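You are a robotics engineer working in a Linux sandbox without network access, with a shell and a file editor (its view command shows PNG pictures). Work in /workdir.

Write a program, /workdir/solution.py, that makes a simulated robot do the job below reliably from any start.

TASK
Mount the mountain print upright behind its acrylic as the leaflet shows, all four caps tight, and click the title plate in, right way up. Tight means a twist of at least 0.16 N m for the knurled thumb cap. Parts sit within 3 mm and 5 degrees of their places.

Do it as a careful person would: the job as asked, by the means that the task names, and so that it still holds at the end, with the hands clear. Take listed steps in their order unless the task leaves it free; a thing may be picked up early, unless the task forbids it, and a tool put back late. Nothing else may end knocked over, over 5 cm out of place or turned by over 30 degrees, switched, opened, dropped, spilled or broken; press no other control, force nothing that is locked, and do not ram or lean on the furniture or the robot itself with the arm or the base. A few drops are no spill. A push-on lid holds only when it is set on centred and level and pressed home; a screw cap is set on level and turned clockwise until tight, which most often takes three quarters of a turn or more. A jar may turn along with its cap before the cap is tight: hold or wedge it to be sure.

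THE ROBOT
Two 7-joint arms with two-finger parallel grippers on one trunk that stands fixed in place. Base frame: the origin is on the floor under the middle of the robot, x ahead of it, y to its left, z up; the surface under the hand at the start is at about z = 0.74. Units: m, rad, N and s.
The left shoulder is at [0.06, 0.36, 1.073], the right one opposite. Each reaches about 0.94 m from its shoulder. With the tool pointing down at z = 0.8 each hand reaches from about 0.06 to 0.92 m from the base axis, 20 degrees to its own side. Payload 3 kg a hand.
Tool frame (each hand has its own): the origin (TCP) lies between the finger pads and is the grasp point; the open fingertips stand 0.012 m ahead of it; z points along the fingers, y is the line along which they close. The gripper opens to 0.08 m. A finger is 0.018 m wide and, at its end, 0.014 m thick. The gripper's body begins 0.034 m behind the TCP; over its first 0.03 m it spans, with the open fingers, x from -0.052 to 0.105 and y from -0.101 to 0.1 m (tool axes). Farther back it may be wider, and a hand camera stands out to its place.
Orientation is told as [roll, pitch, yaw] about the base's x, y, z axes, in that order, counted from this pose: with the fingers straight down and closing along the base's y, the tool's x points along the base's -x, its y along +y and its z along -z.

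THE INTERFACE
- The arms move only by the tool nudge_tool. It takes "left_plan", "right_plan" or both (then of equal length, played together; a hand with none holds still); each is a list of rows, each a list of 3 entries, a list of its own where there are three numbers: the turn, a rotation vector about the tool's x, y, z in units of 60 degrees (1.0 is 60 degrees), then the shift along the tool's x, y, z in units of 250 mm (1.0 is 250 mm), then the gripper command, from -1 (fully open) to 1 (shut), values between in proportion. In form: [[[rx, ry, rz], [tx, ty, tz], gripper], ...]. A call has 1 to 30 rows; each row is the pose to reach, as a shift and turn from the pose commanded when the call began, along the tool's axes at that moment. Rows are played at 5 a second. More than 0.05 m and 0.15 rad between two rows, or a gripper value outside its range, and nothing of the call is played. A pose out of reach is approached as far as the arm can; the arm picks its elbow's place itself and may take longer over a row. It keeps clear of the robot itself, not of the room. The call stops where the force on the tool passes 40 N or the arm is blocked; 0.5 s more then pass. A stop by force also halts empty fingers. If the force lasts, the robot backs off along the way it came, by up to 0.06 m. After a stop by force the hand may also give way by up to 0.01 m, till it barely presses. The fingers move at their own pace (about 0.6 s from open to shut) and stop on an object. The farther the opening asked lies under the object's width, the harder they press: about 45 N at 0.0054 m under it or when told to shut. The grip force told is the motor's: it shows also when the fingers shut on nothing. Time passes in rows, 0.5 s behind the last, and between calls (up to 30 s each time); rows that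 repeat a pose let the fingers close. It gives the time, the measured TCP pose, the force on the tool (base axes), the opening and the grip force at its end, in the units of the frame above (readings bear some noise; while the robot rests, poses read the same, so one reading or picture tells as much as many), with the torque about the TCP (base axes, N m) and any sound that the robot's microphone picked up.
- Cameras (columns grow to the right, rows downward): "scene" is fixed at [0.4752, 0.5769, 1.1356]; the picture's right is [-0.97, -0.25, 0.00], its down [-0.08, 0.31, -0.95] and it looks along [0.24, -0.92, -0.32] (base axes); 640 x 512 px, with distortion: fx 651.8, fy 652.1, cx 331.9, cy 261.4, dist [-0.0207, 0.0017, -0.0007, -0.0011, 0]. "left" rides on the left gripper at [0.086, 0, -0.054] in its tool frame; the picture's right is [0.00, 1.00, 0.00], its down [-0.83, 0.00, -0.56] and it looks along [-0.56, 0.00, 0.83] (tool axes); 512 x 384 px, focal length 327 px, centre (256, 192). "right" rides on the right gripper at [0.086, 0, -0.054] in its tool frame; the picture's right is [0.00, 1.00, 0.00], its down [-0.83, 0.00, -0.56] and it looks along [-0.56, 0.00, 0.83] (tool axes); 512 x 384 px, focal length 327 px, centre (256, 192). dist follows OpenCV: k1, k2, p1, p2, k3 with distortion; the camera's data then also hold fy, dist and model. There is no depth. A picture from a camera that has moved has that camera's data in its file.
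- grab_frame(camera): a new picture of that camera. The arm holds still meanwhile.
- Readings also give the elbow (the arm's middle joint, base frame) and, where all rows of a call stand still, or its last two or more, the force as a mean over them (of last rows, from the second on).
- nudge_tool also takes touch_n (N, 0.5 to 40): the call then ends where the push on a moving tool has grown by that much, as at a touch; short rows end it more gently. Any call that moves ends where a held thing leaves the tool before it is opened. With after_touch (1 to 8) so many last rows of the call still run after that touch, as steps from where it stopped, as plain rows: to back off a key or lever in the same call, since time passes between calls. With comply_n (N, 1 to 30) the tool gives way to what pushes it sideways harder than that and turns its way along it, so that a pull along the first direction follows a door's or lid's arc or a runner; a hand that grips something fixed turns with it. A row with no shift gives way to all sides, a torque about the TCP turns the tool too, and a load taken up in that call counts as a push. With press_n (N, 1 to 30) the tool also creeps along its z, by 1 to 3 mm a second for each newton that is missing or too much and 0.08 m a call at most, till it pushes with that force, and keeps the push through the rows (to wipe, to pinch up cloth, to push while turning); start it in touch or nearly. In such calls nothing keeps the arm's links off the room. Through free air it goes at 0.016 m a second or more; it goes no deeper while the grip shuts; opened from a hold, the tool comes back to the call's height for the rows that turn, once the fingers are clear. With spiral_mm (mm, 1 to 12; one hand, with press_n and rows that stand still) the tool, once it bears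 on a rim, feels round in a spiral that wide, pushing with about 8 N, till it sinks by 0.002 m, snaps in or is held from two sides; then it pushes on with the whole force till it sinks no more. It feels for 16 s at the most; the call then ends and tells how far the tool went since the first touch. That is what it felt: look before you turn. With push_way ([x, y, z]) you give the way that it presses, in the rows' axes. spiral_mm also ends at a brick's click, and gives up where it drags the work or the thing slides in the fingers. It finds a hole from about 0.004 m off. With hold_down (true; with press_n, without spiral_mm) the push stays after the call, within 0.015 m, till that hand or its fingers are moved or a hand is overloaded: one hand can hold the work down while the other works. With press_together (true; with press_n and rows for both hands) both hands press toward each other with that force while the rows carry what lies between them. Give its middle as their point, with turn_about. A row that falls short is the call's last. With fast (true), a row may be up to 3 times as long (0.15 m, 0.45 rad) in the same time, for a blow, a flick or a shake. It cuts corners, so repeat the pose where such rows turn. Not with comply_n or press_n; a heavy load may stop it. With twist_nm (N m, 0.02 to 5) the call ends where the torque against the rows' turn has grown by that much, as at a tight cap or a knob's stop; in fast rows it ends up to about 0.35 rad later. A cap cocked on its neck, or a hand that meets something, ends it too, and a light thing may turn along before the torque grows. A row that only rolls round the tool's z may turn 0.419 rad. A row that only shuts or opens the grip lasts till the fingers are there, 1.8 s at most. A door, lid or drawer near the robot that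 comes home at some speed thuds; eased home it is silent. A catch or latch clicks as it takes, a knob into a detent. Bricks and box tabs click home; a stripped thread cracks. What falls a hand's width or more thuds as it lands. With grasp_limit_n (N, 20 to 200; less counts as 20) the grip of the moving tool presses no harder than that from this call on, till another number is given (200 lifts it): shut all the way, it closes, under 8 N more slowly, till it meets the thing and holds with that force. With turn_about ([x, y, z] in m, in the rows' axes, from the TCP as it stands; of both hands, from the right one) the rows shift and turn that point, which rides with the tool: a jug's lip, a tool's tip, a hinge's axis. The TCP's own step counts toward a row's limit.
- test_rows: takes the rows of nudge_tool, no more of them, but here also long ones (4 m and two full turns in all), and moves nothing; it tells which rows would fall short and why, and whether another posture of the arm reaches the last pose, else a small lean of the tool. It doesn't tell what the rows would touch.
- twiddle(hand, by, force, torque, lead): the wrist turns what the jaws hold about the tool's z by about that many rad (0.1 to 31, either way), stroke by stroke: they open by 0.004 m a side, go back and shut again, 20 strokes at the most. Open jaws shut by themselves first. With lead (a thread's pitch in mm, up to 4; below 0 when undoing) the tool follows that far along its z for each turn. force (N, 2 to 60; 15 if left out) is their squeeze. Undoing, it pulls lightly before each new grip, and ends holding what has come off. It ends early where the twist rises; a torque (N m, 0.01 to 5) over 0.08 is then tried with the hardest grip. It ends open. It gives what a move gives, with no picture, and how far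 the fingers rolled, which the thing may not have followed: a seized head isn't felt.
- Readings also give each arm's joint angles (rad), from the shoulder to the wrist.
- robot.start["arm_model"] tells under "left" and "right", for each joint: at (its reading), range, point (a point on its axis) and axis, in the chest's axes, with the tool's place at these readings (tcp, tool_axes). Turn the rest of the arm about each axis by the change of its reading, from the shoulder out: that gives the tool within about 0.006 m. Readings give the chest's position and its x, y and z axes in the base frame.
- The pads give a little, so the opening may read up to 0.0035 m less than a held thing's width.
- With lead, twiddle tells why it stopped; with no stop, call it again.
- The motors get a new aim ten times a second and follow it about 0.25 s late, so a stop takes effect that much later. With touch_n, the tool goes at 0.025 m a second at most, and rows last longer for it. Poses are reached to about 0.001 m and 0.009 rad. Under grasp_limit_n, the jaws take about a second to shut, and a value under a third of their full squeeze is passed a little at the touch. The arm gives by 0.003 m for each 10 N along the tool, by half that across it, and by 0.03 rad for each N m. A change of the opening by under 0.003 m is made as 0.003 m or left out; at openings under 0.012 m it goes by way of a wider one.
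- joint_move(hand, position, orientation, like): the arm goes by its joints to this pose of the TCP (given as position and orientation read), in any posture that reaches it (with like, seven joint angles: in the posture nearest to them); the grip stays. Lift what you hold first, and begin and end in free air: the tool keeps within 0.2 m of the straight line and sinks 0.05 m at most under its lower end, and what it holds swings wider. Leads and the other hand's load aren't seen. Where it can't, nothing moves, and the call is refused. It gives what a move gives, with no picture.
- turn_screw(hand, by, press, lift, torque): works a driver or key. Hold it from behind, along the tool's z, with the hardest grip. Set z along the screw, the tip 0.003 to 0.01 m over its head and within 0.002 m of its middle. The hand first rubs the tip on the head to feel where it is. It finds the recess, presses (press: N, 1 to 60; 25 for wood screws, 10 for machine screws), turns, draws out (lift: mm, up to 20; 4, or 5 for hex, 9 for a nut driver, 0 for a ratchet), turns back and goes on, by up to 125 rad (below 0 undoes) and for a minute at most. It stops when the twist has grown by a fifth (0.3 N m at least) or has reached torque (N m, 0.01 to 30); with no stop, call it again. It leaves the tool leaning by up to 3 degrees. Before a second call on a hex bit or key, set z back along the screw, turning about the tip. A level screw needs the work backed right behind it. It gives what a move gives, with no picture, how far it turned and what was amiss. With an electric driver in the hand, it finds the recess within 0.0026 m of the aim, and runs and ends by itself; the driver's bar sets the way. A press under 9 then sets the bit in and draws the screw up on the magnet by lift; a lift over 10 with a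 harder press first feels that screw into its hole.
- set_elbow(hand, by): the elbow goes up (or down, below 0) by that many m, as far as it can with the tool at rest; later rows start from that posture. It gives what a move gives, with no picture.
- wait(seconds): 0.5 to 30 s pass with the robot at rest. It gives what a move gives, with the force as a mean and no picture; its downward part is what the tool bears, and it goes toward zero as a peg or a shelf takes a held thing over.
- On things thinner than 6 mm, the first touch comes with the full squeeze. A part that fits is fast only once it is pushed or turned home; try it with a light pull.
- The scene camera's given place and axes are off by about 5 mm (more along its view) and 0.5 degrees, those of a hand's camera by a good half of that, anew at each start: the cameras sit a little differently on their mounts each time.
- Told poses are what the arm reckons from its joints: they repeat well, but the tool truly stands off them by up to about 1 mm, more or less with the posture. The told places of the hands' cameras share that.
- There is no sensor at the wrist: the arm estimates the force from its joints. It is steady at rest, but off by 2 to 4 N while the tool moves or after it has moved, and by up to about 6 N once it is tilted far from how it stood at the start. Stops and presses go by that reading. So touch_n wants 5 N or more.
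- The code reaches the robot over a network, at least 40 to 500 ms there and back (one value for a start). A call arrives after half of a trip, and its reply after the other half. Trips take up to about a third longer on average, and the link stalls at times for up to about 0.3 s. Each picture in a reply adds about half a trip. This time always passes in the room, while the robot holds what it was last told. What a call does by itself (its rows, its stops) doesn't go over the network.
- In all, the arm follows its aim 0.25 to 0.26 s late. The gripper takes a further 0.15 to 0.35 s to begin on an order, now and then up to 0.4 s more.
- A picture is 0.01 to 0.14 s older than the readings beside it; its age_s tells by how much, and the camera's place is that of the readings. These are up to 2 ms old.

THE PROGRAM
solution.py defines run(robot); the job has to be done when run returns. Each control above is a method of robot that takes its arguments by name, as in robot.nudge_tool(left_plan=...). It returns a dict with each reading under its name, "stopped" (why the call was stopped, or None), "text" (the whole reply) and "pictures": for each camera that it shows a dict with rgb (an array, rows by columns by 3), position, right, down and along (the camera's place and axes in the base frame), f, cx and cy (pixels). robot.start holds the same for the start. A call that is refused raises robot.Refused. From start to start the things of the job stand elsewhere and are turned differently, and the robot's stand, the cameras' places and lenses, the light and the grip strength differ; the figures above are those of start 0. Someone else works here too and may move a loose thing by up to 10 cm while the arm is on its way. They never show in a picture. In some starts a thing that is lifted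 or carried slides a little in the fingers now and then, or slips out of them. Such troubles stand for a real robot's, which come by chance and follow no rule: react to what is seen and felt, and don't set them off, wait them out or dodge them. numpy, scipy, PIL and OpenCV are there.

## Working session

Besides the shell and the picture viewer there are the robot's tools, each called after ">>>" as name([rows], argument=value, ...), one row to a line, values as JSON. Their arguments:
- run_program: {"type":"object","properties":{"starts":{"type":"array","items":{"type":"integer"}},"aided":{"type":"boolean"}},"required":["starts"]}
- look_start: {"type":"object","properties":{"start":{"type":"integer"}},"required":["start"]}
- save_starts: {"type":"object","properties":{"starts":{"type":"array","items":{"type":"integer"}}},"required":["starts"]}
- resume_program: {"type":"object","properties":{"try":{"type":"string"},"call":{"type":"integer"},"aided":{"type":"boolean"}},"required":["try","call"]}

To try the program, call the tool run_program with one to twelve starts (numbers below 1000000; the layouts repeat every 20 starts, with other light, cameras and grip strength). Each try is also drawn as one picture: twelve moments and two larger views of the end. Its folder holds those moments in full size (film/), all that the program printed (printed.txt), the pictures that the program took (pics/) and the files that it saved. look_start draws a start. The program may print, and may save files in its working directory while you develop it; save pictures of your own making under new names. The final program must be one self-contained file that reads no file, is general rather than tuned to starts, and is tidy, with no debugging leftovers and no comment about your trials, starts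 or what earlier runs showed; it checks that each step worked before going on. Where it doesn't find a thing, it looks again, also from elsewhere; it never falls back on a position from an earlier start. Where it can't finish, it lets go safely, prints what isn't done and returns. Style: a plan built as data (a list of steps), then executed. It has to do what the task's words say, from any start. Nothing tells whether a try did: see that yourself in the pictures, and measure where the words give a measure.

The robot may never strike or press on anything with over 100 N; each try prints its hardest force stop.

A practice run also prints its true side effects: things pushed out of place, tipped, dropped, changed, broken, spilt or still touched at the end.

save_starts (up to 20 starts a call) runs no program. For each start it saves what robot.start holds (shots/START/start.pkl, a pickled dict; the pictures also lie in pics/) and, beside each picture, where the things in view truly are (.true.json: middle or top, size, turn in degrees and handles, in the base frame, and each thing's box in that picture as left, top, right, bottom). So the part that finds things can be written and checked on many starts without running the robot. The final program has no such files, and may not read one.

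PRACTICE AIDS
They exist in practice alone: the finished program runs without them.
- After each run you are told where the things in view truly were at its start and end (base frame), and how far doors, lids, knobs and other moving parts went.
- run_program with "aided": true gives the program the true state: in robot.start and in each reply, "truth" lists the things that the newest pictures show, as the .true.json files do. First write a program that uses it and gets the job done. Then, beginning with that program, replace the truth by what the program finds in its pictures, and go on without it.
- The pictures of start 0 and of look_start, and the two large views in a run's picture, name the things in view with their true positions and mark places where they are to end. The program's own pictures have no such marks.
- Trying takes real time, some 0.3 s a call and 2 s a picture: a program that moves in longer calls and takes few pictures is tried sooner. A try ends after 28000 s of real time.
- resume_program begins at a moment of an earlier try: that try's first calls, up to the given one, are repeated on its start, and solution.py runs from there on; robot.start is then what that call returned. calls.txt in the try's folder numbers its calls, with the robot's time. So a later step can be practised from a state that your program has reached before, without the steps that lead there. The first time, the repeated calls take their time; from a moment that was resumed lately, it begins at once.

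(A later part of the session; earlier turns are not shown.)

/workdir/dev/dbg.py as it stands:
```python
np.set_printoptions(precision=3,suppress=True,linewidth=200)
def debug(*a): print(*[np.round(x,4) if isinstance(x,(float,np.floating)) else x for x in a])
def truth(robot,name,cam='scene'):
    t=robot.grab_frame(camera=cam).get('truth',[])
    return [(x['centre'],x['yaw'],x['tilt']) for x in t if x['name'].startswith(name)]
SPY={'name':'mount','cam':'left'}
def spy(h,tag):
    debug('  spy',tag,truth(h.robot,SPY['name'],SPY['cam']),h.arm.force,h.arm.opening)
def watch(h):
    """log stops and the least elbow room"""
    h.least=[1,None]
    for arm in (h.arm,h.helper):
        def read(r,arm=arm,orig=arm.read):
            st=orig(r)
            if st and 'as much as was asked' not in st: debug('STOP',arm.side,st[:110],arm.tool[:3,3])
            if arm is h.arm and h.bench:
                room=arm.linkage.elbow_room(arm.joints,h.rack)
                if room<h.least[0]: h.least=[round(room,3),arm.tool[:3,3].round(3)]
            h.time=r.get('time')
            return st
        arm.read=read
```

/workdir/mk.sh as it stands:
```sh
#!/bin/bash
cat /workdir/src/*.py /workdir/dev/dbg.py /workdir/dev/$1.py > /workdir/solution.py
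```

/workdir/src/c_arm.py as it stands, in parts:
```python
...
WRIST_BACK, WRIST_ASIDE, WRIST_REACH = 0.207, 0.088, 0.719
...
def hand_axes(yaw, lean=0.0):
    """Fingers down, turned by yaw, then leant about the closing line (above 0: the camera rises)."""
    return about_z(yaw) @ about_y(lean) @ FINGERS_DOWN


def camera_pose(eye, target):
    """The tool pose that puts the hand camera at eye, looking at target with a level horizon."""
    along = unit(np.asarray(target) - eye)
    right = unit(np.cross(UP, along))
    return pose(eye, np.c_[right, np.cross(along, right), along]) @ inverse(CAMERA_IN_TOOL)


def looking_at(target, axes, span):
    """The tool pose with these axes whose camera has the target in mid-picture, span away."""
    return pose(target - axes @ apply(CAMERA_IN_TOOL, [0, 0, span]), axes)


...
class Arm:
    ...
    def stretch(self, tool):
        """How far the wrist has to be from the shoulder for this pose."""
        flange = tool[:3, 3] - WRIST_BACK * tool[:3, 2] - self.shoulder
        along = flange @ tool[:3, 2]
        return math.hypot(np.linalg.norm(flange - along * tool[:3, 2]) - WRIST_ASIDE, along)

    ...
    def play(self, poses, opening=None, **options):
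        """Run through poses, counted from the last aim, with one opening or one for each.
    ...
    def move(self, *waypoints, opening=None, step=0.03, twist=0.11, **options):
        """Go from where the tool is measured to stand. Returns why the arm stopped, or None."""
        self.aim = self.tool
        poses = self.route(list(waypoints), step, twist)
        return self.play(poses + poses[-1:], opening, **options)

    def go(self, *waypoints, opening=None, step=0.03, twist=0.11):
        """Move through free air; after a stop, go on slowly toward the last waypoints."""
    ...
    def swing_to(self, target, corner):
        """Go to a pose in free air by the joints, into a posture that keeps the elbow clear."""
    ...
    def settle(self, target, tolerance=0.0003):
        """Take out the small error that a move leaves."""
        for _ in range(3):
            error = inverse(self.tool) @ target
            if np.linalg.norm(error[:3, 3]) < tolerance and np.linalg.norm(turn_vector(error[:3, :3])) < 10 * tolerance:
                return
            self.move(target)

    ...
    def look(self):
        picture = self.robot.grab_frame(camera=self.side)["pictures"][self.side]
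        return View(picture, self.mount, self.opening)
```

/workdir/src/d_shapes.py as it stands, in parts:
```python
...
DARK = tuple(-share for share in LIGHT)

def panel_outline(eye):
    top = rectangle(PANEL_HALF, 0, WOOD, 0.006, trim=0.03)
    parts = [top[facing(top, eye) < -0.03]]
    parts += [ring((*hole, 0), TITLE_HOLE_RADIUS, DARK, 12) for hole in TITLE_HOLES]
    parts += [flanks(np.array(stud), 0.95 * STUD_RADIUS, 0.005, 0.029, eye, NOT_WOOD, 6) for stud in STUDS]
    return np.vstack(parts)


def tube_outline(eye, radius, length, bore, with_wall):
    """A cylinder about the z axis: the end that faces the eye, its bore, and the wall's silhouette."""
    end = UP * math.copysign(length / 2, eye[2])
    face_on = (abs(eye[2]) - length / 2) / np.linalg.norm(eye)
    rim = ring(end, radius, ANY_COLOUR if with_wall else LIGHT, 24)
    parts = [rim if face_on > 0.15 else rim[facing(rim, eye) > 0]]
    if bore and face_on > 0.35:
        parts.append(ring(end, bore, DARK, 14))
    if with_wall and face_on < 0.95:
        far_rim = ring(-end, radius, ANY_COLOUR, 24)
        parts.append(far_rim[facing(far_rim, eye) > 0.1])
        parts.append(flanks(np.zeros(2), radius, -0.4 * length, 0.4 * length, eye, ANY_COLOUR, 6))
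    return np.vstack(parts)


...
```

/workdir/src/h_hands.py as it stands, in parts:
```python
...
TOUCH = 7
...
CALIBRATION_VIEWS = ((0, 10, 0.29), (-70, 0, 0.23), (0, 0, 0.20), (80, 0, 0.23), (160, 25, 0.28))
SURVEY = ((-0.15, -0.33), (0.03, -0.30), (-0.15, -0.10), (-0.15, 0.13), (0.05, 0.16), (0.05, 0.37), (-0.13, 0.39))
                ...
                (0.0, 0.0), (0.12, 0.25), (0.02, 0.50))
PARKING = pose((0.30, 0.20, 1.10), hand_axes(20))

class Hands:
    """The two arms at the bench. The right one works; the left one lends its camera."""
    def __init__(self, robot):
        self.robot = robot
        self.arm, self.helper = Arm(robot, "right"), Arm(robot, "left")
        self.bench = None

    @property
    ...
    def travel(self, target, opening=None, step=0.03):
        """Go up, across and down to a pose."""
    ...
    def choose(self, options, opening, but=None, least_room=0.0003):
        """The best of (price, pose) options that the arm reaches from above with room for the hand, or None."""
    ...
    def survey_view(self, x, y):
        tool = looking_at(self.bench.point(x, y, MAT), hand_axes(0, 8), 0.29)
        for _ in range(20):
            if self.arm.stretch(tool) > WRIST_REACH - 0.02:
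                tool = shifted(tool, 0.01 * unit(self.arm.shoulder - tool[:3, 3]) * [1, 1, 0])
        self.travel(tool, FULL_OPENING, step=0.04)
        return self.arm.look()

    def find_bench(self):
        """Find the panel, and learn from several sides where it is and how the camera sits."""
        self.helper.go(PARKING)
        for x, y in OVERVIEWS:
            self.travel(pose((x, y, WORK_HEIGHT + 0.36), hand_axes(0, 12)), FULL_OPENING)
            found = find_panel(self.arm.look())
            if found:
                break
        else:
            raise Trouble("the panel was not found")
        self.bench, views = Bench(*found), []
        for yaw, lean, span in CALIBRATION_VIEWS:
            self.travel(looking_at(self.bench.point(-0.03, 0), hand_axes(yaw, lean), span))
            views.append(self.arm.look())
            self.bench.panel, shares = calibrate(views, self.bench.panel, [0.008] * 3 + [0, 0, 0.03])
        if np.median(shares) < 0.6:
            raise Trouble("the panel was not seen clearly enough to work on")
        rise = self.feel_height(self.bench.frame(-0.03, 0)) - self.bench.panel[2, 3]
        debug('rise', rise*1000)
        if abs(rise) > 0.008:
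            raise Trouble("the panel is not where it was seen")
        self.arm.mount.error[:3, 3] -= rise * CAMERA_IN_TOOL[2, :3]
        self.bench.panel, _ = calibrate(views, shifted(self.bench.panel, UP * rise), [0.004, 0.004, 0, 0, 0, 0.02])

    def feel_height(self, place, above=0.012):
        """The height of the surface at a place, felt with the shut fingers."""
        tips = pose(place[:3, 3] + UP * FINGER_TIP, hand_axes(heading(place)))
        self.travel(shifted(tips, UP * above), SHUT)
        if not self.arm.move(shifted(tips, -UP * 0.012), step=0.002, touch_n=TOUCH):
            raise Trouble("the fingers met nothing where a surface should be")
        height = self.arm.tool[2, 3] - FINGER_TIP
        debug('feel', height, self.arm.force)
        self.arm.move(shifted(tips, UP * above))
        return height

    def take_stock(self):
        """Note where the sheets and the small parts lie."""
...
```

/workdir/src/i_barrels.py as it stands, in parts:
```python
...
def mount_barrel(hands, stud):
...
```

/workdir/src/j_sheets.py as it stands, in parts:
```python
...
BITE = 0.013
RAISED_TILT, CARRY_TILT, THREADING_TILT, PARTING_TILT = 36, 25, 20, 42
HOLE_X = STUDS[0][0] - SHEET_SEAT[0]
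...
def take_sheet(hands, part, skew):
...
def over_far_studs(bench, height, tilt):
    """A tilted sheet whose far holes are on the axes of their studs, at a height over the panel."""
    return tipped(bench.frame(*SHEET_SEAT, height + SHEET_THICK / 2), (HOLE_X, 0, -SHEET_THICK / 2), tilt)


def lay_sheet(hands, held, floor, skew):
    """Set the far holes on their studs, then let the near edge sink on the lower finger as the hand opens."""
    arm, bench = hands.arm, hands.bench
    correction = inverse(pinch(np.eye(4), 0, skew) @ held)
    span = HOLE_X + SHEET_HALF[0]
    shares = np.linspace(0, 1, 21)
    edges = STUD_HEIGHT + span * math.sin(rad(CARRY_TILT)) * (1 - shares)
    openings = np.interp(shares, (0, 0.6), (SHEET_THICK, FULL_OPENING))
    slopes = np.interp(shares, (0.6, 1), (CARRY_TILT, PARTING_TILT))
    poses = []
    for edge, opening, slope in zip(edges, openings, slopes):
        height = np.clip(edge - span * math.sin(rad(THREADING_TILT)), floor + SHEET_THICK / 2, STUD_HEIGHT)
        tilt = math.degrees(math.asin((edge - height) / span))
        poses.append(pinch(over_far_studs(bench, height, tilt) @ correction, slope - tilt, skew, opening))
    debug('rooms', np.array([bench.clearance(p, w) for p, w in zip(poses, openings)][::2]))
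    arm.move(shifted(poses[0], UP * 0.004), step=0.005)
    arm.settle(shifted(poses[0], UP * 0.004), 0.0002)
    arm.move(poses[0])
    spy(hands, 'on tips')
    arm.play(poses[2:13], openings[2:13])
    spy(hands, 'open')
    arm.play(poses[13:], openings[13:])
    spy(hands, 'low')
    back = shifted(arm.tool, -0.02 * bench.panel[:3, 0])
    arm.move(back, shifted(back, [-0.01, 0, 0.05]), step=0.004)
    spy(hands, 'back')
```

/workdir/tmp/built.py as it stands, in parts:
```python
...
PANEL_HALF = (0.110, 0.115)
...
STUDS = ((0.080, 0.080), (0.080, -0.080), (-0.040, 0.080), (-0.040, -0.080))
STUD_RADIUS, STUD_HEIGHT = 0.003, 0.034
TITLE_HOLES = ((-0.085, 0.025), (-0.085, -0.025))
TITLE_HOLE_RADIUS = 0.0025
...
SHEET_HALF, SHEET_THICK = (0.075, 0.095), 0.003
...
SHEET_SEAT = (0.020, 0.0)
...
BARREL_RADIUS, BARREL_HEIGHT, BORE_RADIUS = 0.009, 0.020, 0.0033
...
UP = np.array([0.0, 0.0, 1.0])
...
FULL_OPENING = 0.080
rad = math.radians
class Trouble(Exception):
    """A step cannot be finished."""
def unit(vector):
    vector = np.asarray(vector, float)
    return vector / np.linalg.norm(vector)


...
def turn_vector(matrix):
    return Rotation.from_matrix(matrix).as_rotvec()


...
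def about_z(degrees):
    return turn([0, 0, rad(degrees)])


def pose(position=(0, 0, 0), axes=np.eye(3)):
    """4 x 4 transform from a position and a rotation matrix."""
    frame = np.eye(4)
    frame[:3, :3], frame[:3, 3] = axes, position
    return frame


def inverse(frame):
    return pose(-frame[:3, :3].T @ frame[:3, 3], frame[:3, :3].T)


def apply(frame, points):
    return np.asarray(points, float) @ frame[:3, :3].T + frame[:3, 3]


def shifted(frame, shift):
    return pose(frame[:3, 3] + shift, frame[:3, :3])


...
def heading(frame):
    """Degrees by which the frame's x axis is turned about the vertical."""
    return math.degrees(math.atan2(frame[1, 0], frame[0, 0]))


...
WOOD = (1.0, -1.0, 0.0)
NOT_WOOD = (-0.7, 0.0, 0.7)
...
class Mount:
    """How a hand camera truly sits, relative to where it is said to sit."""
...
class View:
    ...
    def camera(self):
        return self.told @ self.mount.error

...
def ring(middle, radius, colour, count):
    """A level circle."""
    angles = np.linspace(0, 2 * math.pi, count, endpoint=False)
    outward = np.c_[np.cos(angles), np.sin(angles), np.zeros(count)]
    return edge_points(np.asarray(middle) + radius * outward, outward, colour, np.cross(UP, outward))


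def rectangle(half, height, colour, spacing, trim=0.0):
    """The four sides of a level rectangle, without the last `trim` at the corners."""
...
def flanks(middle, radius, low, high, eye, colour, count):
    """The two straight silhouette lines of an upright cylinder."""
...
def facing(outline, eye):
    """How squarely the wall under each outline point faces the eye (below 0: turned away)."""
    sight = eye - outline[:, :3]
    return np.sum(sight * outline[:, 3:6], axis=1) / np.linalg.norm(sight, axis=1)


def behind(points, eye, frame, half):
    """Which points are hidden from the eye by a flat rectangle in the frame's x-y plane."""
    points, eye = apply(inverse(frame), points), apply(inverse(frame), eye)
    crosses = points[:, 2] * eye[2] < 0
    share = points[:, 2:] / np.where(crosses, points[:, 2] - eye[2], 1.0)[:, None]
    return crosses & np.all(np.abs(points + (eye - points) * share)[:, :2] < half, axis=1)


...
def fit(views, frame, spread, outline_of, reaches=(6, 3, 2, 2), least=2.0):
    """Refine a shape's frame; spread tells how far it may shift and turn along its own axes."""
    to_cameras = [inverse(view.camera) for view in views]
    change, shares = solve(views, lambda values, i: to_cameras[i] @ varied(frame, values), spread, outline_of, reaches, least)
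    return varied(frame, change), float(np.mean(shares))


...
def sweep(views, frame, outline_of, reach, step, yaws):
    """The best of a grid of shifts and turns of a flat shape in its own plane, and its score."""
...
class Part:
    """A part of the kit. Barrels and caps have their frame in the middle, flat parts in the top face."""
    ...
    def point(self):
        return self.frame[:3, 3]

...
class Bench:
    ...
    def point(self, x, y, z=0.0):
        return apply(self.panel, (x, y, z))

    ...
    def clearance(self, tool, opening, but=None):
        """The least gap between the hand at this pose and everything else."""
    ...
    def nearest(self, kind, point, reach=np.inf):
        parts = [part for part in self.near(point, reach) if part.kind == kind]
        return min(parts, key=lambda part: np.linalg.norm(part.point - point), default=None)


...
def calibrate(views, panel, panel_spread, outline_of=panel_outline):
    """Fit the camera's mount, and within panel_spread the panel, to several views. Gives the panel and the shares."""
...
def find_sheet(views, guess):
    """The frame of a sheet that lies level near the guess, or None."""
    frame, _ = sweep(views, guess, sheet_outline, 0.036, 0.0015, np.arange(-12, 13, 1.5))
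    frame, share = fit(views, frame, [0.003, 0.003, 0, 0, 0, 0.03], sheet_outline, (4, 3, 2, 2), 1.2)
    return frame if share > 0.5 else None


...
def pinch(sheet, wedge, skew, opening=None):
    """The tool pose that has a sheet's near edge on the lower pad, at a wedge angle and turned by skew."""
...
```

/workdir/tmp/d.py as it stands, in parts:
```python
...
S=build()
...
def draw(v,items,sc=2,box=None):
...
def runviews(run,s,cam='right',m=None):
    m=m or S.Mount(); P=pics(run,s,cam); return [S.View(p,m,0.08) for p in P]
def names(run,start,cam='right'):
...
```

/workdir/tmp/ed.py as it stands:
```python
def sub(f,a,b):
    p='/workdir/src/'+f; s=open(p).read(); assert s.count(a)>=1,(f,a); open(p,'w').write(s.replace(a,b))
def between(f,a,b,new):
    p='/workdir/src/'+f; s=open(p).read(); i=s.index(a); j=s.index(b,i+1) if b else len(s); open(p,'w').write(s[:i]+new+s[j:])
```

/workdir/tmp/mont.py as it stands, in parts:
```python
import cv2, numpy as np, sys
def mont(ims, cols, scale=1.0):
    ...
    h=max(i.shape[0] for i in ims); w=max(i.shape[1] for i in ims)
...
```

View /workdir/tmp/a.png

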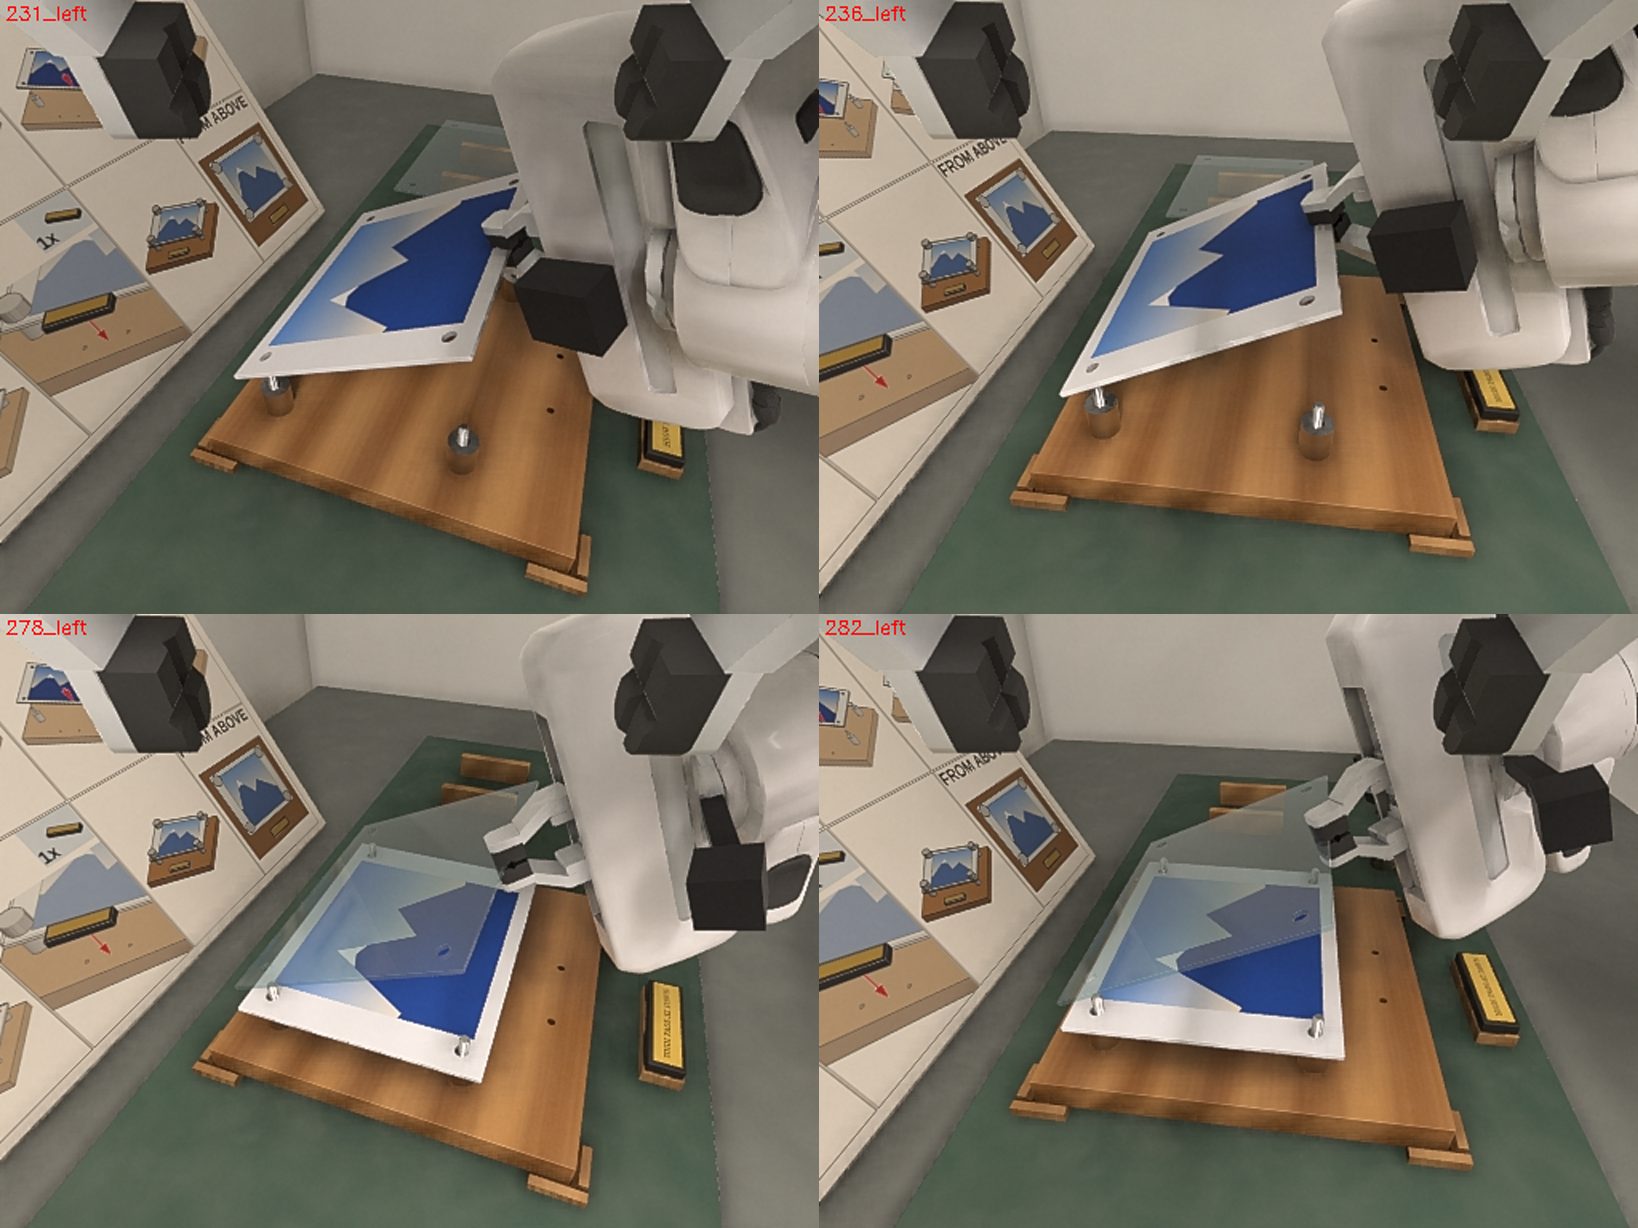

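```bash
cd /workdir; cat > tmp/h1.py <<'EOF'
from d import *
import re
N=names(16,2,'left'); 
tools=[np.vstack([np.array(eval(l.split('tool ')[1])).reshape(3,4),[0,0,0,1]]) for l in open('/workdir/runs/016_start2/printed.txt') if l.startswith('hover')]
P=S.pose((.7243,-.3252,.7673),S.about_z(-.178))
def frame_outline(eye):
    top=S.rectangle(S.PANEL_HALF,0,S.WOOD,0.006,trim=0.03)
    front=S.facing(top,eye)
    low=top[front>0.1].copy(); low[:,2]=S.MAT
    return np.vstack([top[front<-0.03],low]+[S.ring((*h,0),S.TITLE_HOLE_RADIUS,S.DARK,12) for h in S.TITLE_HOLES])
ims=[]
for ids,tool,skew in (((231,233,236),tools[0],-25),((278,280,282),tools[1],25)):
  for sel in ((0,1,2),(0,1),(2,),(0,),(1,)):
    m=S.Mount(); V=runviews(16,2,'left',m); V=[V[N.index(ids[k])] for k in sel]
    _,q=S.calibrate(V,P,[0]*6,frame_outline)
    guess=tool@S.inverse(S.pinch(np.eye(4),0,skew))
    f,sc=S.sweep(V,guess,S.sheet_outline,0.012,0.001,np.arange(-6,6.1,0.75))
    f2,sh=S.fit(V,f,[.002,.002,.001,.01,.01,.02],S.sheet_outline,(4,3,2,2),1.2)
    d=S.inverse(guess)@f2
    holes=S.apply(S.inverse(P)@f2,[(.06,.08,-.0015),(.06,-.08,-.0015)])-[(.08,.08,.046),(.08,-.08,.046)]
    print(sel,np.round(q,2),(m.error[:3,3]*1000).round(1),'sweep %.2f share %.2f'%(sc,sh),(d[:3,3]*1000).round(1),np.degrees(S.turn_vector(d[:3,:3])).round(2),(holes*1000).round(1).tolist())
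    if len(sel)==3: ims+=[cv2.rotate(draw(v,[(f2,S.sheet_outline),(P,frame_outline)]),cv2.ROTATE_180)[120:760,200:820] for v in V]
cv2.imwrite('a.png',mont(ims,3,0.9))
EOF
cd tmp; python3 h1.py
```

```text
(0, 1, 2) [0.5  0.69 0.63] [ 2.  -3.4  1.5] sweep 0.78 share 0.74 [ 1.   0.3 -0.5] [0.09 0.56 0.4 ] [[0.4, -0.1, -1.2], [0.6, -0.1, -1.3]]
(0, 1) [0.41 0.67] [ 2.2 -2.9  1.1] sweep 0.76 share 0.74 [ 1.   0.5 -0.2] [0.15 0.65 0.37] [[0.6, 0.1, -0.9], [0.6, 0.1, -1.2]]
(2,) [0.56] [ 1.9 -8.1 10.6] sweep 0.56 share 0.66 [-8.2  7.4 -1.3] [0.96 0.45 2.22] [[-10.0, 9.0, 4.3], [-6.2, 9.1, -0.2]]
(0,) [0.51] [ 1.6 -3.5  2.1] sweep 0.77 share 0.73 [ 2.  -0.1 -1. ] [0.09 0.72 0.28] [[1.2, -0.6, -2.2], [1.0, -0.6, -2.2]]
(1,) [0.69] [ 0.1 -3.6  1.2] sweep 0.77 share 0.72 [ 0.1  1.  -0.4] [0.03 0.26 0.59] [[-0.4, 0.8, -0.4], [0.3, 0.8, -0.6]]
(0, 1, 2) [0.59 0.64 0.65] [ 3.4 -3.7  2.4] sweep 0.58 share 0.70 [ 4.9 -2.  -1.8] [ 0.13  0.9  -0.91] [[3.6, -3.6, -4.5], [1.0, -3.6, -3.8]]
(0, 1) [0.6  0.69] [ 2.4 -3.5  1.8] sweep 0.59 share 0.71 [ 4.6 -1.9 -1.5] [ 0.04  0.74 -0.92] [[3.4, -3.5, -4.1], [0.9, -3.5, -3.2]]
(2,) [0.64] [ 0.9 -4.4  2. ] sweep 0.67 share 0.75 [ 4.  -1.5 -1.6] [ 0.04  0.49 -0.6 ] [[2.6, -2.8, -3.6], [0.9, -2.8, -3.0]]
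(0,) [0.59] [ 1.5 -3.9  1.8] sweep 0.68 share 0.68 [ 4.  -1.3 -1.1] [ 0.09  0.6  -0.97] [[3.2, -2.9, -3.3], [0.5, -2.9, -2.5]]
(1,) [0.69] [ 0.2 -3.9  1.5] sweep 0.57 share 0.64 [ 3.8 -0.2 -1. ] [-0.11  0.79 -0.96] [[2.9, -1.9, -3.6], [0.5, -1.9, -2.3]]
```

View /workdir/tmp/a.png

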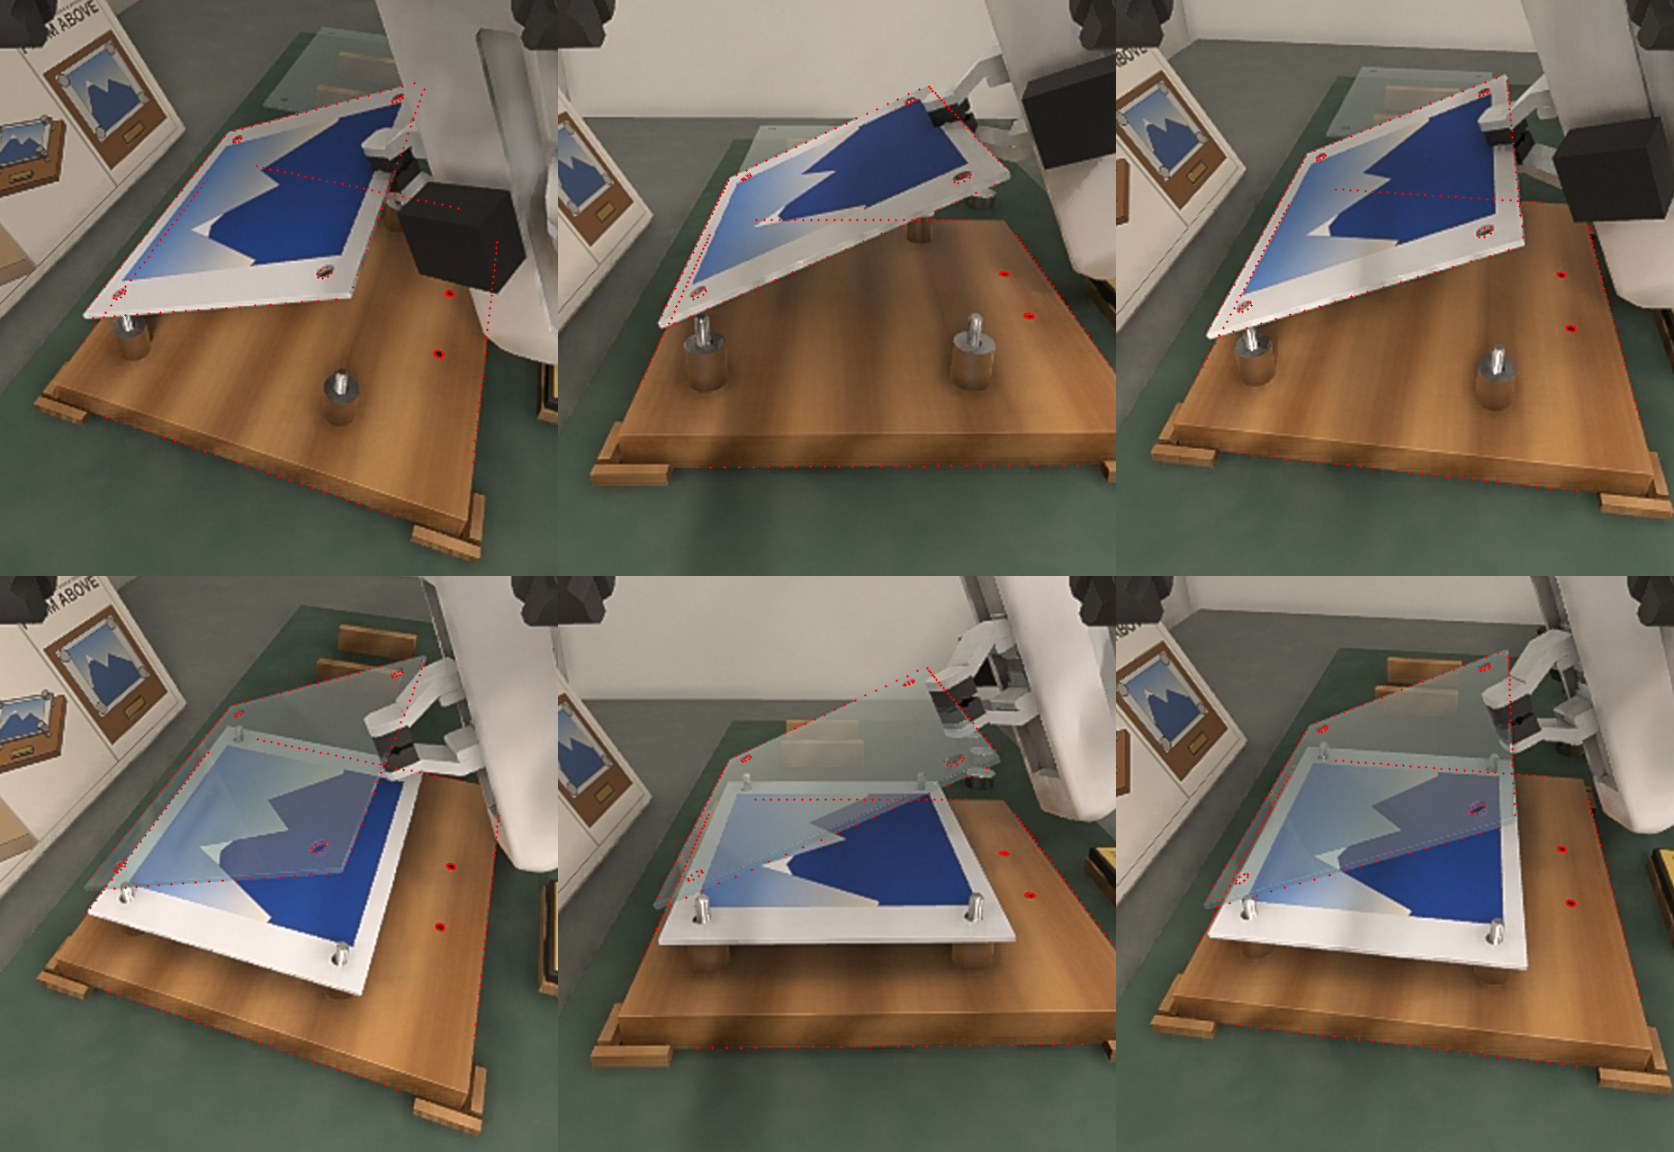

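```bash
cd /workdir; python3 - <<'EOF'
import sys; sys.path.insert(0,'tmp')
from ed import *
between('d_shapes.py','def panel_outline','def tube_outline','''def wood_outline(eye):
    """The panel's edges that stand against the mat, and the title's holes."""
    top = rectangle(PANEL_HALF, 0, WOOD, 0.006, trim=0.03)
    return np.vstack([top[facing(top, eye) < -0.03]] + [ring((*hole, 0), TITLE_HOLE_RADIUS, DARK, 12) for hole in TITLE_HOLES])


def panel_outline(eye):
    studs = [flanks(np.array(stud), 0.95 * STUD_RADIUS, 0.005, 0.029, eye, NOT_WOOD, 6) for stud in STUDS]
    return np.vstack([wood_outline(eye)] + studs)


def covered_panel_outline(eye):
    """What the sheets leave to be seen of the panel."""
    outline = wood_outline(eye)
    cover = pose((*SHEET_SEAT, BARREL_HEIGHT + 2 * SHEET_THICK))
    return outline[~behind(outline[:, :3], eye, cover, np.add(SHEET_HALF, 0.004))]


''')
sub('h_hands.py','PARKING =','WATCH_POSTS = ((0.08, 0.27, 0.16), (0.0, 0.27, 0.23), (0.02, 0.19, 0.28))\nPARKING =')
sub('h_hands.py','''    def feel_height''','''    def watch(self):
        """Pictures of the panel from the left, by the helper's camera."""
        helper, views = self.helper, []
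        for place in self.watch_posts:
            helper.swing_to(place, self.rack)
            helper.settle(place, 0.001)
            views.append(helper.look())
        return views

    def brief_helper(self):
        """Learn how the helper's camera sits, at the places from which it will watch the sheets."""
        target = self.bench.point(*SHEET_SEAT, STUD_HEIGHT)
        for post in WATCH_POSTS:
            eye = self.bench.point(*post)
            while self.helper.stretch(camera_pose(eye, target)) > WRIST_REACH - 0.02:
                eye += 0.005 * unit(self.helper.shoulder - eye)
            self.watch_posts.append(camera_pose(eye, target))
        self.survey_view(*SURVEY[1])
        _, shares = calibrate(self.watch(), self.bench.panel, [0] * 6)
        debug('helper', np.array(shares), self.helper.mount.error[:3, 3] * 1000)
        self.helper.swing_to(PARKING, self.rack)
        if np.median(shares) < 0.5:
            raise Trouble("the left camera does not see the panel clearly")

    def refresh_panel(self):
        """Measure the panel again; it has a little play on the board."""
        views = [self.panel_view(*view) for view in (CALIBRATION_VIEWS[0], CALIBRATION_VIEWS[-1])]
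        panel, share = fit(views, self.bench.panel, [0.003, 0.003, 0, 0, 0, 0.02], covered_panel_outline, (10, 6, 3, 2, 2))
        debug('refresh', (panel - self.bench.panel)[:2, 3] * 1000, heading(panel) - heading(self.bench.panel), share)
        if share < 0.5:
            raise Trouble("the panel is no longer where it was")
        self.bench.panel = panel

    def feel_height''')
sub('h_hands.py','''        for yaw, lean, span in CALIBRATION_VIEWS:
            self.travel(looking_at(self.bench.point(-0.03, 0), hand_axes(yaw, lean), span))
            views.append(self.arm.look())
''','''        for view in CALIBRATION_VIEWS:
            views.append(self.panel_view(*view))
''')
sub('h_hands.py','''    def find_bench(self):''','''    def panel_view(self, yaw, lean, span):
        self.travel(looking_at(self.bench.point(-0.03, 0), hand_axes(yaw, lean), span), FULL_OPENING)
        return self.arm.look()

    def find_bench(self):''')
sub('h_hands.py','        self.bench = None\n','        self.bench, self.watch_posts = None, []\n')
sub('h_hands.py','self.helper.go(PARKING)','self.helper.swing_to(PARKING, self.rack)')
sub('j_sheets.py','PARTING_TILT = 36, 25, 20, 42','PARTING_TILT = 36, 25, 20, 35')
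between('j_sheets.py','def lay_sheet',None,'''def sheet_in_hand(hands, held):
    """How the sheet that hovers over the studs sits in the hand, as the helper sees it, or None."""
    views = hands.watch()
    frame, _ = sweep(views, hands.arm.tool @ held, sheet_outline, 0.015, 0.001, np.arange(-9, 9.1, 0.75))
    frame, share = fit(views, frame, [0.002, 0.002, 0.001, 0.01, 0.01, 0.02], sheet_outline, (4, 3, 2, 2), 1.2)
    d = inverse(hands.arm.tool @ held) @ frame
    debug('in hand', d[:3, 3] * 1000, np.degrees(turn_vector(d[:3, :3])), share)
    return inverse(hands.arm.tool) @ frame if share > 0.5 else None


def lay_sheet(hands, held, floor, skew, error=(0, 0)):
    """Set the far holes just short of their studs, then let the near edge sink on the lower finger as the hand opens.

    The sheet glides forward a little as it comes free, till the studs catch in the holes.
    """
    arm, bench = hands.arm, hands.bench
    correction = inverse(pinch(np.eye(4), 0, skew) @ held)
    span = HOLE_X + SHEET_HALF[0]
    stages = np.linspace(0, 1, 17)
    edges = STUD_HEIGHT + np.interp(stages, (0, 1), (span * math.sin(rad(CARRY_TILT)), 0.012))
    openings = np.interp(stages, (0, 0.75), (SHEET_THICK, FULL_OPENING))
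    slopes = np.interp(stages, (0.75, 1), (CARRY_TILT, PARTING_TILT))
    shorts = np.interp(stages, (0, 0.75), (0.004, 0))
    poses = []
    for edge, opening, slope, short in zip(edges, openings, slopes, shorts):
        height = np.clip(edge - span * math.sin(rad(THREADING_TILT)), floor + SHEET_THICK / 2, STUD_HEIGHT)
        tilt = math.degrees(math.asin((edge - height) / span))
        sheet = shifted(over_far_studs(bench, height, tilt), -short * bench.panel[:3, 0] + [*error, 0])
        poses.append(pinch(sheet @ correction, slope - tilt, skew, opening))
    debug('rooms', np.array([bench.clearance(p, w) for p, w in zip(poses, openings)][::4]))
    arm.move(shifted(poses[0], UP * 0.006), step=0.005, twist=0.03)
    arm.settle(shifted(poses[0], UP * 0.006), 0.0002)
    arm.play([shifted(poses[0], UP * 0.003), poses[0]])
    spy(hands, 'on tips')
    arm.play(poses[2:], openings[2:])
    spy(hands, 'low')
    back = shifted(arm.tool, -0.025 * bench.panel[:3, 0])
    arm.move(back, step=0.002)
    arm.move(shifted(back, UP * 0.05), step=0.01)
    spy(hands, 'back')


def square_up(hands, beyond):
    """Nudge a sheet that lies on the stud tips into line, edge by edge, with the sides of the open fingers."""
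    arm, bench = hands.arm, hands.bench
    for bearing in (0, 90, 180, 270):
        outward = bench.panel[:3, :3] @ about_z(bearing)[:, 0]
        edge = bench.point(*SHEET_SEAT, STUD_HEIGHT + SHEET_THICK) + outward * (SHEET_HALF[bearing % 180 // 90] - beyond)
        options = []
        for side in (1, -1):
            for lean in (0, 8, 16, 22):
                axes = hand_axes(heading(bench.panel) + bearing + 90 * (1 - side), -side * lean)
                options.append((lean / 15, pose(edge - axes @ [side * 0.009, 0, 0.005] + outward * 0.022, axes)))
        start = hands.choose(options, FULL_OPENING)
        if start is None:
            debug('no push', bearing)
            continue
        hands.travel(shifted(start, UP * 0.02), FULL_OPENING)
        if not arm.move(start, step=0.005, touch_n=TOUCH):
            arm.settle(start)
            arm.move(shifted(start, -0.022 * outward), step=0.0015, touch_n=TOUCH)
            spy(hands, bearing)
        arm.move(shifted(start, -0.015 * outward), shifted(start, UP * 0.03), step=0.01)


def sheet_is_down(hands, floor):
    """Whether the sheet's middle is felt where it would be if it lay on its seat."""
    middle = hands.bench.frame(*SHEET_SEAT, floor + SHEET_THICK)
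    return abs(hands.feel_height(middle, 0.028) - middle[2, 3]) < 0.0018


def mount_sheet(hands, kind, floor, skew, error=(0, 0)):
    arm, bench = hands.arm, hands.bench
    hands.refresh_panel()
    part = bench.nearest(kind, bench.point(0, 0))
    x, y, _ = apply(inverse(bench.panel), part.point)
    part.frame = find_sheet([hands.survey_view(x, y)], part.frame)
    held = take_sheet(hands, part, skew)
    hover = over_far_studs(bench, STUD_HEIGHT + 0.016, CARRY_TILT) @ inverse(held)
    arm.go(shifted(arm.tool, UP * 0.03), shifted(hover, bench.panel[:3, 1] * y + UP * 0.008), step=0.01, twist=0.05)
    arm.go(shifted(hover, UP * 0.008), hover, step=0.02)
    held = sheet_in_hand(hands, held)
    spy(hands, 'hover')
    lay_sheet(hands, held, floor, skew, error)
    for beyond in (0, 0.001, None):
        if sheet_is_down(hands, floor):
            break
        if beyond is None:
            raise Trouble(f"the {kind} does not go down over the studs")
        hands.helper.swing_to(PARKING, hands.rack)
        square_up(hands, beyond)
    hands.helper.swing_to(PARKING, hands.rack)
    bench.mounted.append(Part(kind, bench.frame(*SHEET_SEAT, floor + SHEET_THICK)))


''')
sub('j_sheets.py','''    for beyond in (0, 0.001, None):''','''    hands.helper.swing_to(PARKING, hands.rack)
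    for beyond in (0, 0.001, None):''')
sub('j_sheets.py','''        hands.helper.swing_to(PARKING, hands.rack)
        square_up(hands, beyond)
    hands.helper.swing_to(PARKING, hands.rack)
''','''        square_up(hands, beyond)
''')
EOF
cat > dev/r2.py <<'EOF'
def run(robot):
    h=Hands(robot); watch(h); SPY['cam']='scene'
    try:
        h.find_bench(); h.brief_helper(); h.take_stock()
        debug('panel',h.bench.panel[:3,3],[p.kind[0] for p in h.bench.loose],h.time)
        h.refresh_panel()
        for stud in STUDS: mount_barrel(h,stud)
        debug('time',h.time)
        mount_sheet(h,'print',.020,-25); SPY['name']='acry'
        mount_sheet(h,'acrylic',.023,25)
    except Trouble as t: print("TROUBLE",t)
    debug('time',h.time,'least elbow room',h.least)
EOF
./mk.sh r2
```

```text
(no output)
```

>>> run_program(starts=[2,0], aided=true)

```text
start 2: the program crashed; ended at 417 s after 271 calls; force stops 0; side effects: none; picture: runs/020_start2/film.png
truly, at the start (base frame, m): spacer barrel middle [0.561, 0.038, 0.759], turned 176.0 degrees; spacer barrel middle [0.729, -0.166, 0.759], turned 126.0 degrees; spacer barrel middle [0.529, -0.143, 0.75], turned -172.0 degrees; spacer barrel middle [0.666, 0.087, 0.759], turned -52.0 degrees; mountain print middle [0.755, -0.037, 0.775], turned -90.0 degrees; acrylic cover middle [0.755, -0.617, 0.775], turned -90.0 degrees; knurled thumb cap middle [0.613, -0.522, 0.755], turned 129.0 degrees; knurled thumb cap middle [0.595, -0.587, 0.755], turned -90.0 degrees; knurled thumb cap middle [0.595, -0.647, 0.755], turned -90.0 degrees; knurled thumb cap middle [0.595, -0.707, 0.755], turned -90.0 degrees; title plate middle [0.57, -0.327, 0.759], turned -90.0 degrees; standoff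 job board middle [0.705, -0.327, 0.757], turned -90.0 degrees; studded oak panel middle [0.725, -0.327, 0.775], turned -90.0 degrees
truly, at the end (base frame, m): spacer barrel middle [0.685, -0.246, 0.777], turned 129.0 degrees; spacer barrel middle [0.804, -0.247, 0.777], turned 126.0 degrees; spacer barrel middle [0.686, -0.407, 0.777], turned -82.0 degrees; mountain print middle [0.745, -0.326, 0.788], turned -90.0 degrees; acrylic cover middle [0.769, -0.561, 0.773], turned -74.0 degrees; knurled thumb cap middle [0.613, -0.522, 0.755], turned 129.0 degrees; knurled thumb cap middle [0.595, -0.587, 0.755], turned -90.0 degrees; knurled thumb cap middle [0.595, -0.647, 0.755], turned -90.0 degrees; knurled thumb cap middle [0.595, -0.707, 0.755], turned -90.0 degrees; title plate middle [0.57, -0.327, 0.759], turned -90.0 degrees; studded oak panel middle [0.725, -0.327, 0.775], turned -90.0 degrees; standoff job board middle [0.705, -0.327, 0.757], turned -90.0 degrees; leaflet middle [1.006, -0.298, 0.873], turned -92.0 degrees
 0.183 -0.017] True
   in hand [-0.705 -0.146 -1.659] 0.0758 0.9817
   in hand [-0.589 -0.158 -1.707] 0.1799 0.9832
   stud [-0.687  0.513 -0.013] 0.7495
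   down False [-0.099 -0.428 -0.1  ] [ 1.201  0.455 -0.995] 0.0168
   seen [0.006 0.225 0.265] 0.8549
barrel [-0.164  0.364 -0.008] True
   in hand [-1.063 -0.095 -1.461] -0.0787 0.8904
   in hand [-0.99  -0.118 -1.42 ] -0.1105 1.0
   stud [-0.13  -0.366  0.   ] 0.9744
   down False [ 0.295  0.451 -0.401] [-0.606  0.351  0.001] 0.0161
   seen [0.213 0.159 0.095] 0.9328
barrel [-0.06   0.413 -0.008] True
   in hand [-0.859 -0.137 -1.78 ] -0.0755 0.8879
   in hand [-0.867 -0.143  0.613] -0.5477 0.9877
   stud [-0.535  0.578 -0.004] 0.9741
   down False [-0.951  0.396 -1.2  ] [ 1.15  -0.355 -3.8  ] 0.0161
   seen [ 1.318 -0.941  0.566] 0.9963
time 262.0
refresh [0.022 0.037] 0.0592 0.929
shut 62 None 0.0285 0.0353
raised None 0.0025 [-0.1  2.1 -0.4]
in hand [ 1.481 -0.776 -0.738] [0.225 0.431 0.611] 0.7314
  spy hover [([0.75, -0.327, 0.842], -90.0, 25)] [ 0.6  2.2 -0.5] 0.0025
rooms [0.008 0.008 0.008 0.009 0.006]
  spy on tips [([0.746, -0.325, 0.829], -90.0, 24)] [1.5 3.1 2.4] 0.0025
  spy low [([0.746, -0.326, 0.799], -90.0, 9)] [-1.1  2.6  1.6] 0.08
  spy back [([0.745, -0.326, 0.788], -90.0, 0)] [-0.1  2.7 -0.1] 0.08
feel 0.7904 [0.2 0.3 0.4]
refresh [-0.171 -0.027] 0.0399 0.915
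shut 68 None 0.0357 0.0461
raised None 0.0025 [ 0.5  1.3 -1.3]
STOP right stopped in row 4 (right hand): the held thing left the tool; the commanded pose is now the measured one [ 0.681 -0.541  0.882]
in hand [-14.168  12.839  -0.422] [-0.02   0.747 -1.455] 0.2685
  spy hover [([0.769, -0.561, 0.773], -74.0, 12)] [ 1.7  1.9 -0.7] 0.0
Traceback (most recent call last):
  File "solution.py", line 1632, in run
    mount_sheet(h,'acrylic',.023,25)
    ~~~~~~~~~~~^^^^^^^^^^^^^^^^^^^^^
  File "solution.py", line 1591, in mount_sheet
    lay_sheet(hands, held, floor, skew, error)
    ~~~~~~~~~^^^^^^^^^^^^^^^^^^^^^^^^^^^^^^^^^
  File "solution.py", line 1524, in lay_sheet
    correction = inverse(pinch(np.eye(4), 0, skew) @ held)
                         ~~~~~~~~~~~~~~~~~~~~~~~~~~^~~~~~
ValueError: matmul: Input operand 1 does not have enough dimensions (has 0, gufunc core with signature (n?,k),(k,m?)->(n?,m?) requires 1)

start 0: the program ran to its end; ended at 239 s after 162 calls; force stops 0; side effects: none; picture: runs/020_start0/film.png
truly, at the start (base frame, m): spacer barrel middle [0.741, -0.169, 0.759], turned -26.0 degrees; spacer barrel middle [0.663, -0.078, 0.759], turned 93.0 degrees; spacer barrel middle [0.709, 0.099, 0.759], turned -94.0 degrees; spacer barrel middle [0.77, 0.069, 0.759], turned 142.0 degrees; mountain print middle [0.805, -0.037, 0.775], turned -90.0 degrees; acrylic cover middle [0.805, -0.617, 0.775], turned -90.0 degrees; knurled thumb cap middle [0.645, -0.527, 0.755], turned -90.0 degrees; knurled thumb cap middle [0.629, -0.576, 0.755], turned 91.0 degrees; knurled thumb cap middle [0.645, -0.647, 0.755], turned -90.0 degrees; knurled thumb cap middle [0.645, -0.707, 0.755], turned -90.0 degrees; title plate middle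 [0.604, -0.377, 0.752], turned 1.0 degrees
truly, at the end (base frame, m): spacer barrel middle [0.855, -0.406, 0.777], turned -33.0 degrees; spacer barrel middle [0.709, 0.099, 0.759], turned -94.0 degrees; spacer barrel middle [0.77, 0.069, 0.759], turned 142.0 degrees; mountain print middle [0.805, -0.037, 0.775], turned -90.0 degrees; acrylic cover middle [0.805, -0.617, 0.775], turned -90.0 degrees; knurled thumb cap middle [0.645, -0.527, 0.755], turned -90.0 degrees; knurled thumb cap middle [0.629, -0.576, 0.755], turned 91.0 degrees; knurled thumb cap middle [0.645, -0.647, 0.755], turned -90.0 degrees; knurled thumb cap middle [0.645, -0.707, 0.755], turned -90.0 degrees; title plate middle [0.604, -0.377, 0.752], turned 1.0 degrees; studded oak panel middle [0.775, -0.327, 0.775], turned -90.0 degrees; standoff job board middle [0.755, -0.327, 0.757], turned -90.0 degrees
feel 0.7665 [0.1 0.6 0.9]
rise 2.0914
helper [0.866 0.916 0.931] [-0.365  0.331 -4.305]
panel [ 0.774 -0.326  0.766] ['p', 'a', 'c', 'c', 'c', 'c', 't', 'b', 'b', 'b', 'b'] 81.1
refresh [-0.199 -0.048] -0.0845 0.9333
barrel [-0.033  0.158 -0.008] True
   NOT HELD 0.0335
barrel [ 0.017  0.169 -0.008] True
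   in hand [ 0.263 -0.022 -1.861] -0.3892 0.9689
STOP right stopped in row 6 (right hand): the held thing left the tool; the commanded pose is now the measured one [ 0.791 -0.158  0.801]
   NOT HELD 0.0
barrel [-0.111  0.249 -0.008] True
   in hand [ 0.221 -0.013 -1.822] -0.0221 0.9718
   in hand [ 0.356 -0.021 -1.863] 0.1994 0.9697
   stud [-0.233 -0.272  0.001] 0.7916
   down False [-0.456 -0.126  0.301] [ 0.005  0.844 -1.203] 0.0171
   seen [ 0.068 -0.157  0.723] 0.875
barrel [ 0.016  0.169 -0.008] True
   in hand [ 0.737 -0.062 -1.74 ] -0.2348 0.9813
   in hand [ 0.426 -0.066 -1.511] 0.0715 0.9548
   stud [-0.088 -0.405  0.001] 0.9249
   down False [-0.551  0.021  0.104] [-0.033  0.943 -0.4  ] 0.0171
   seen [-0.032  0.136  0.553] 0.8964
barrel [-0.005  0.396 -0.008] True
TROUBLE there is no room to grasp a barrel
time 239.0 least elbow room [0.08, array([ 0.754, -0.627,  0.943])]
```

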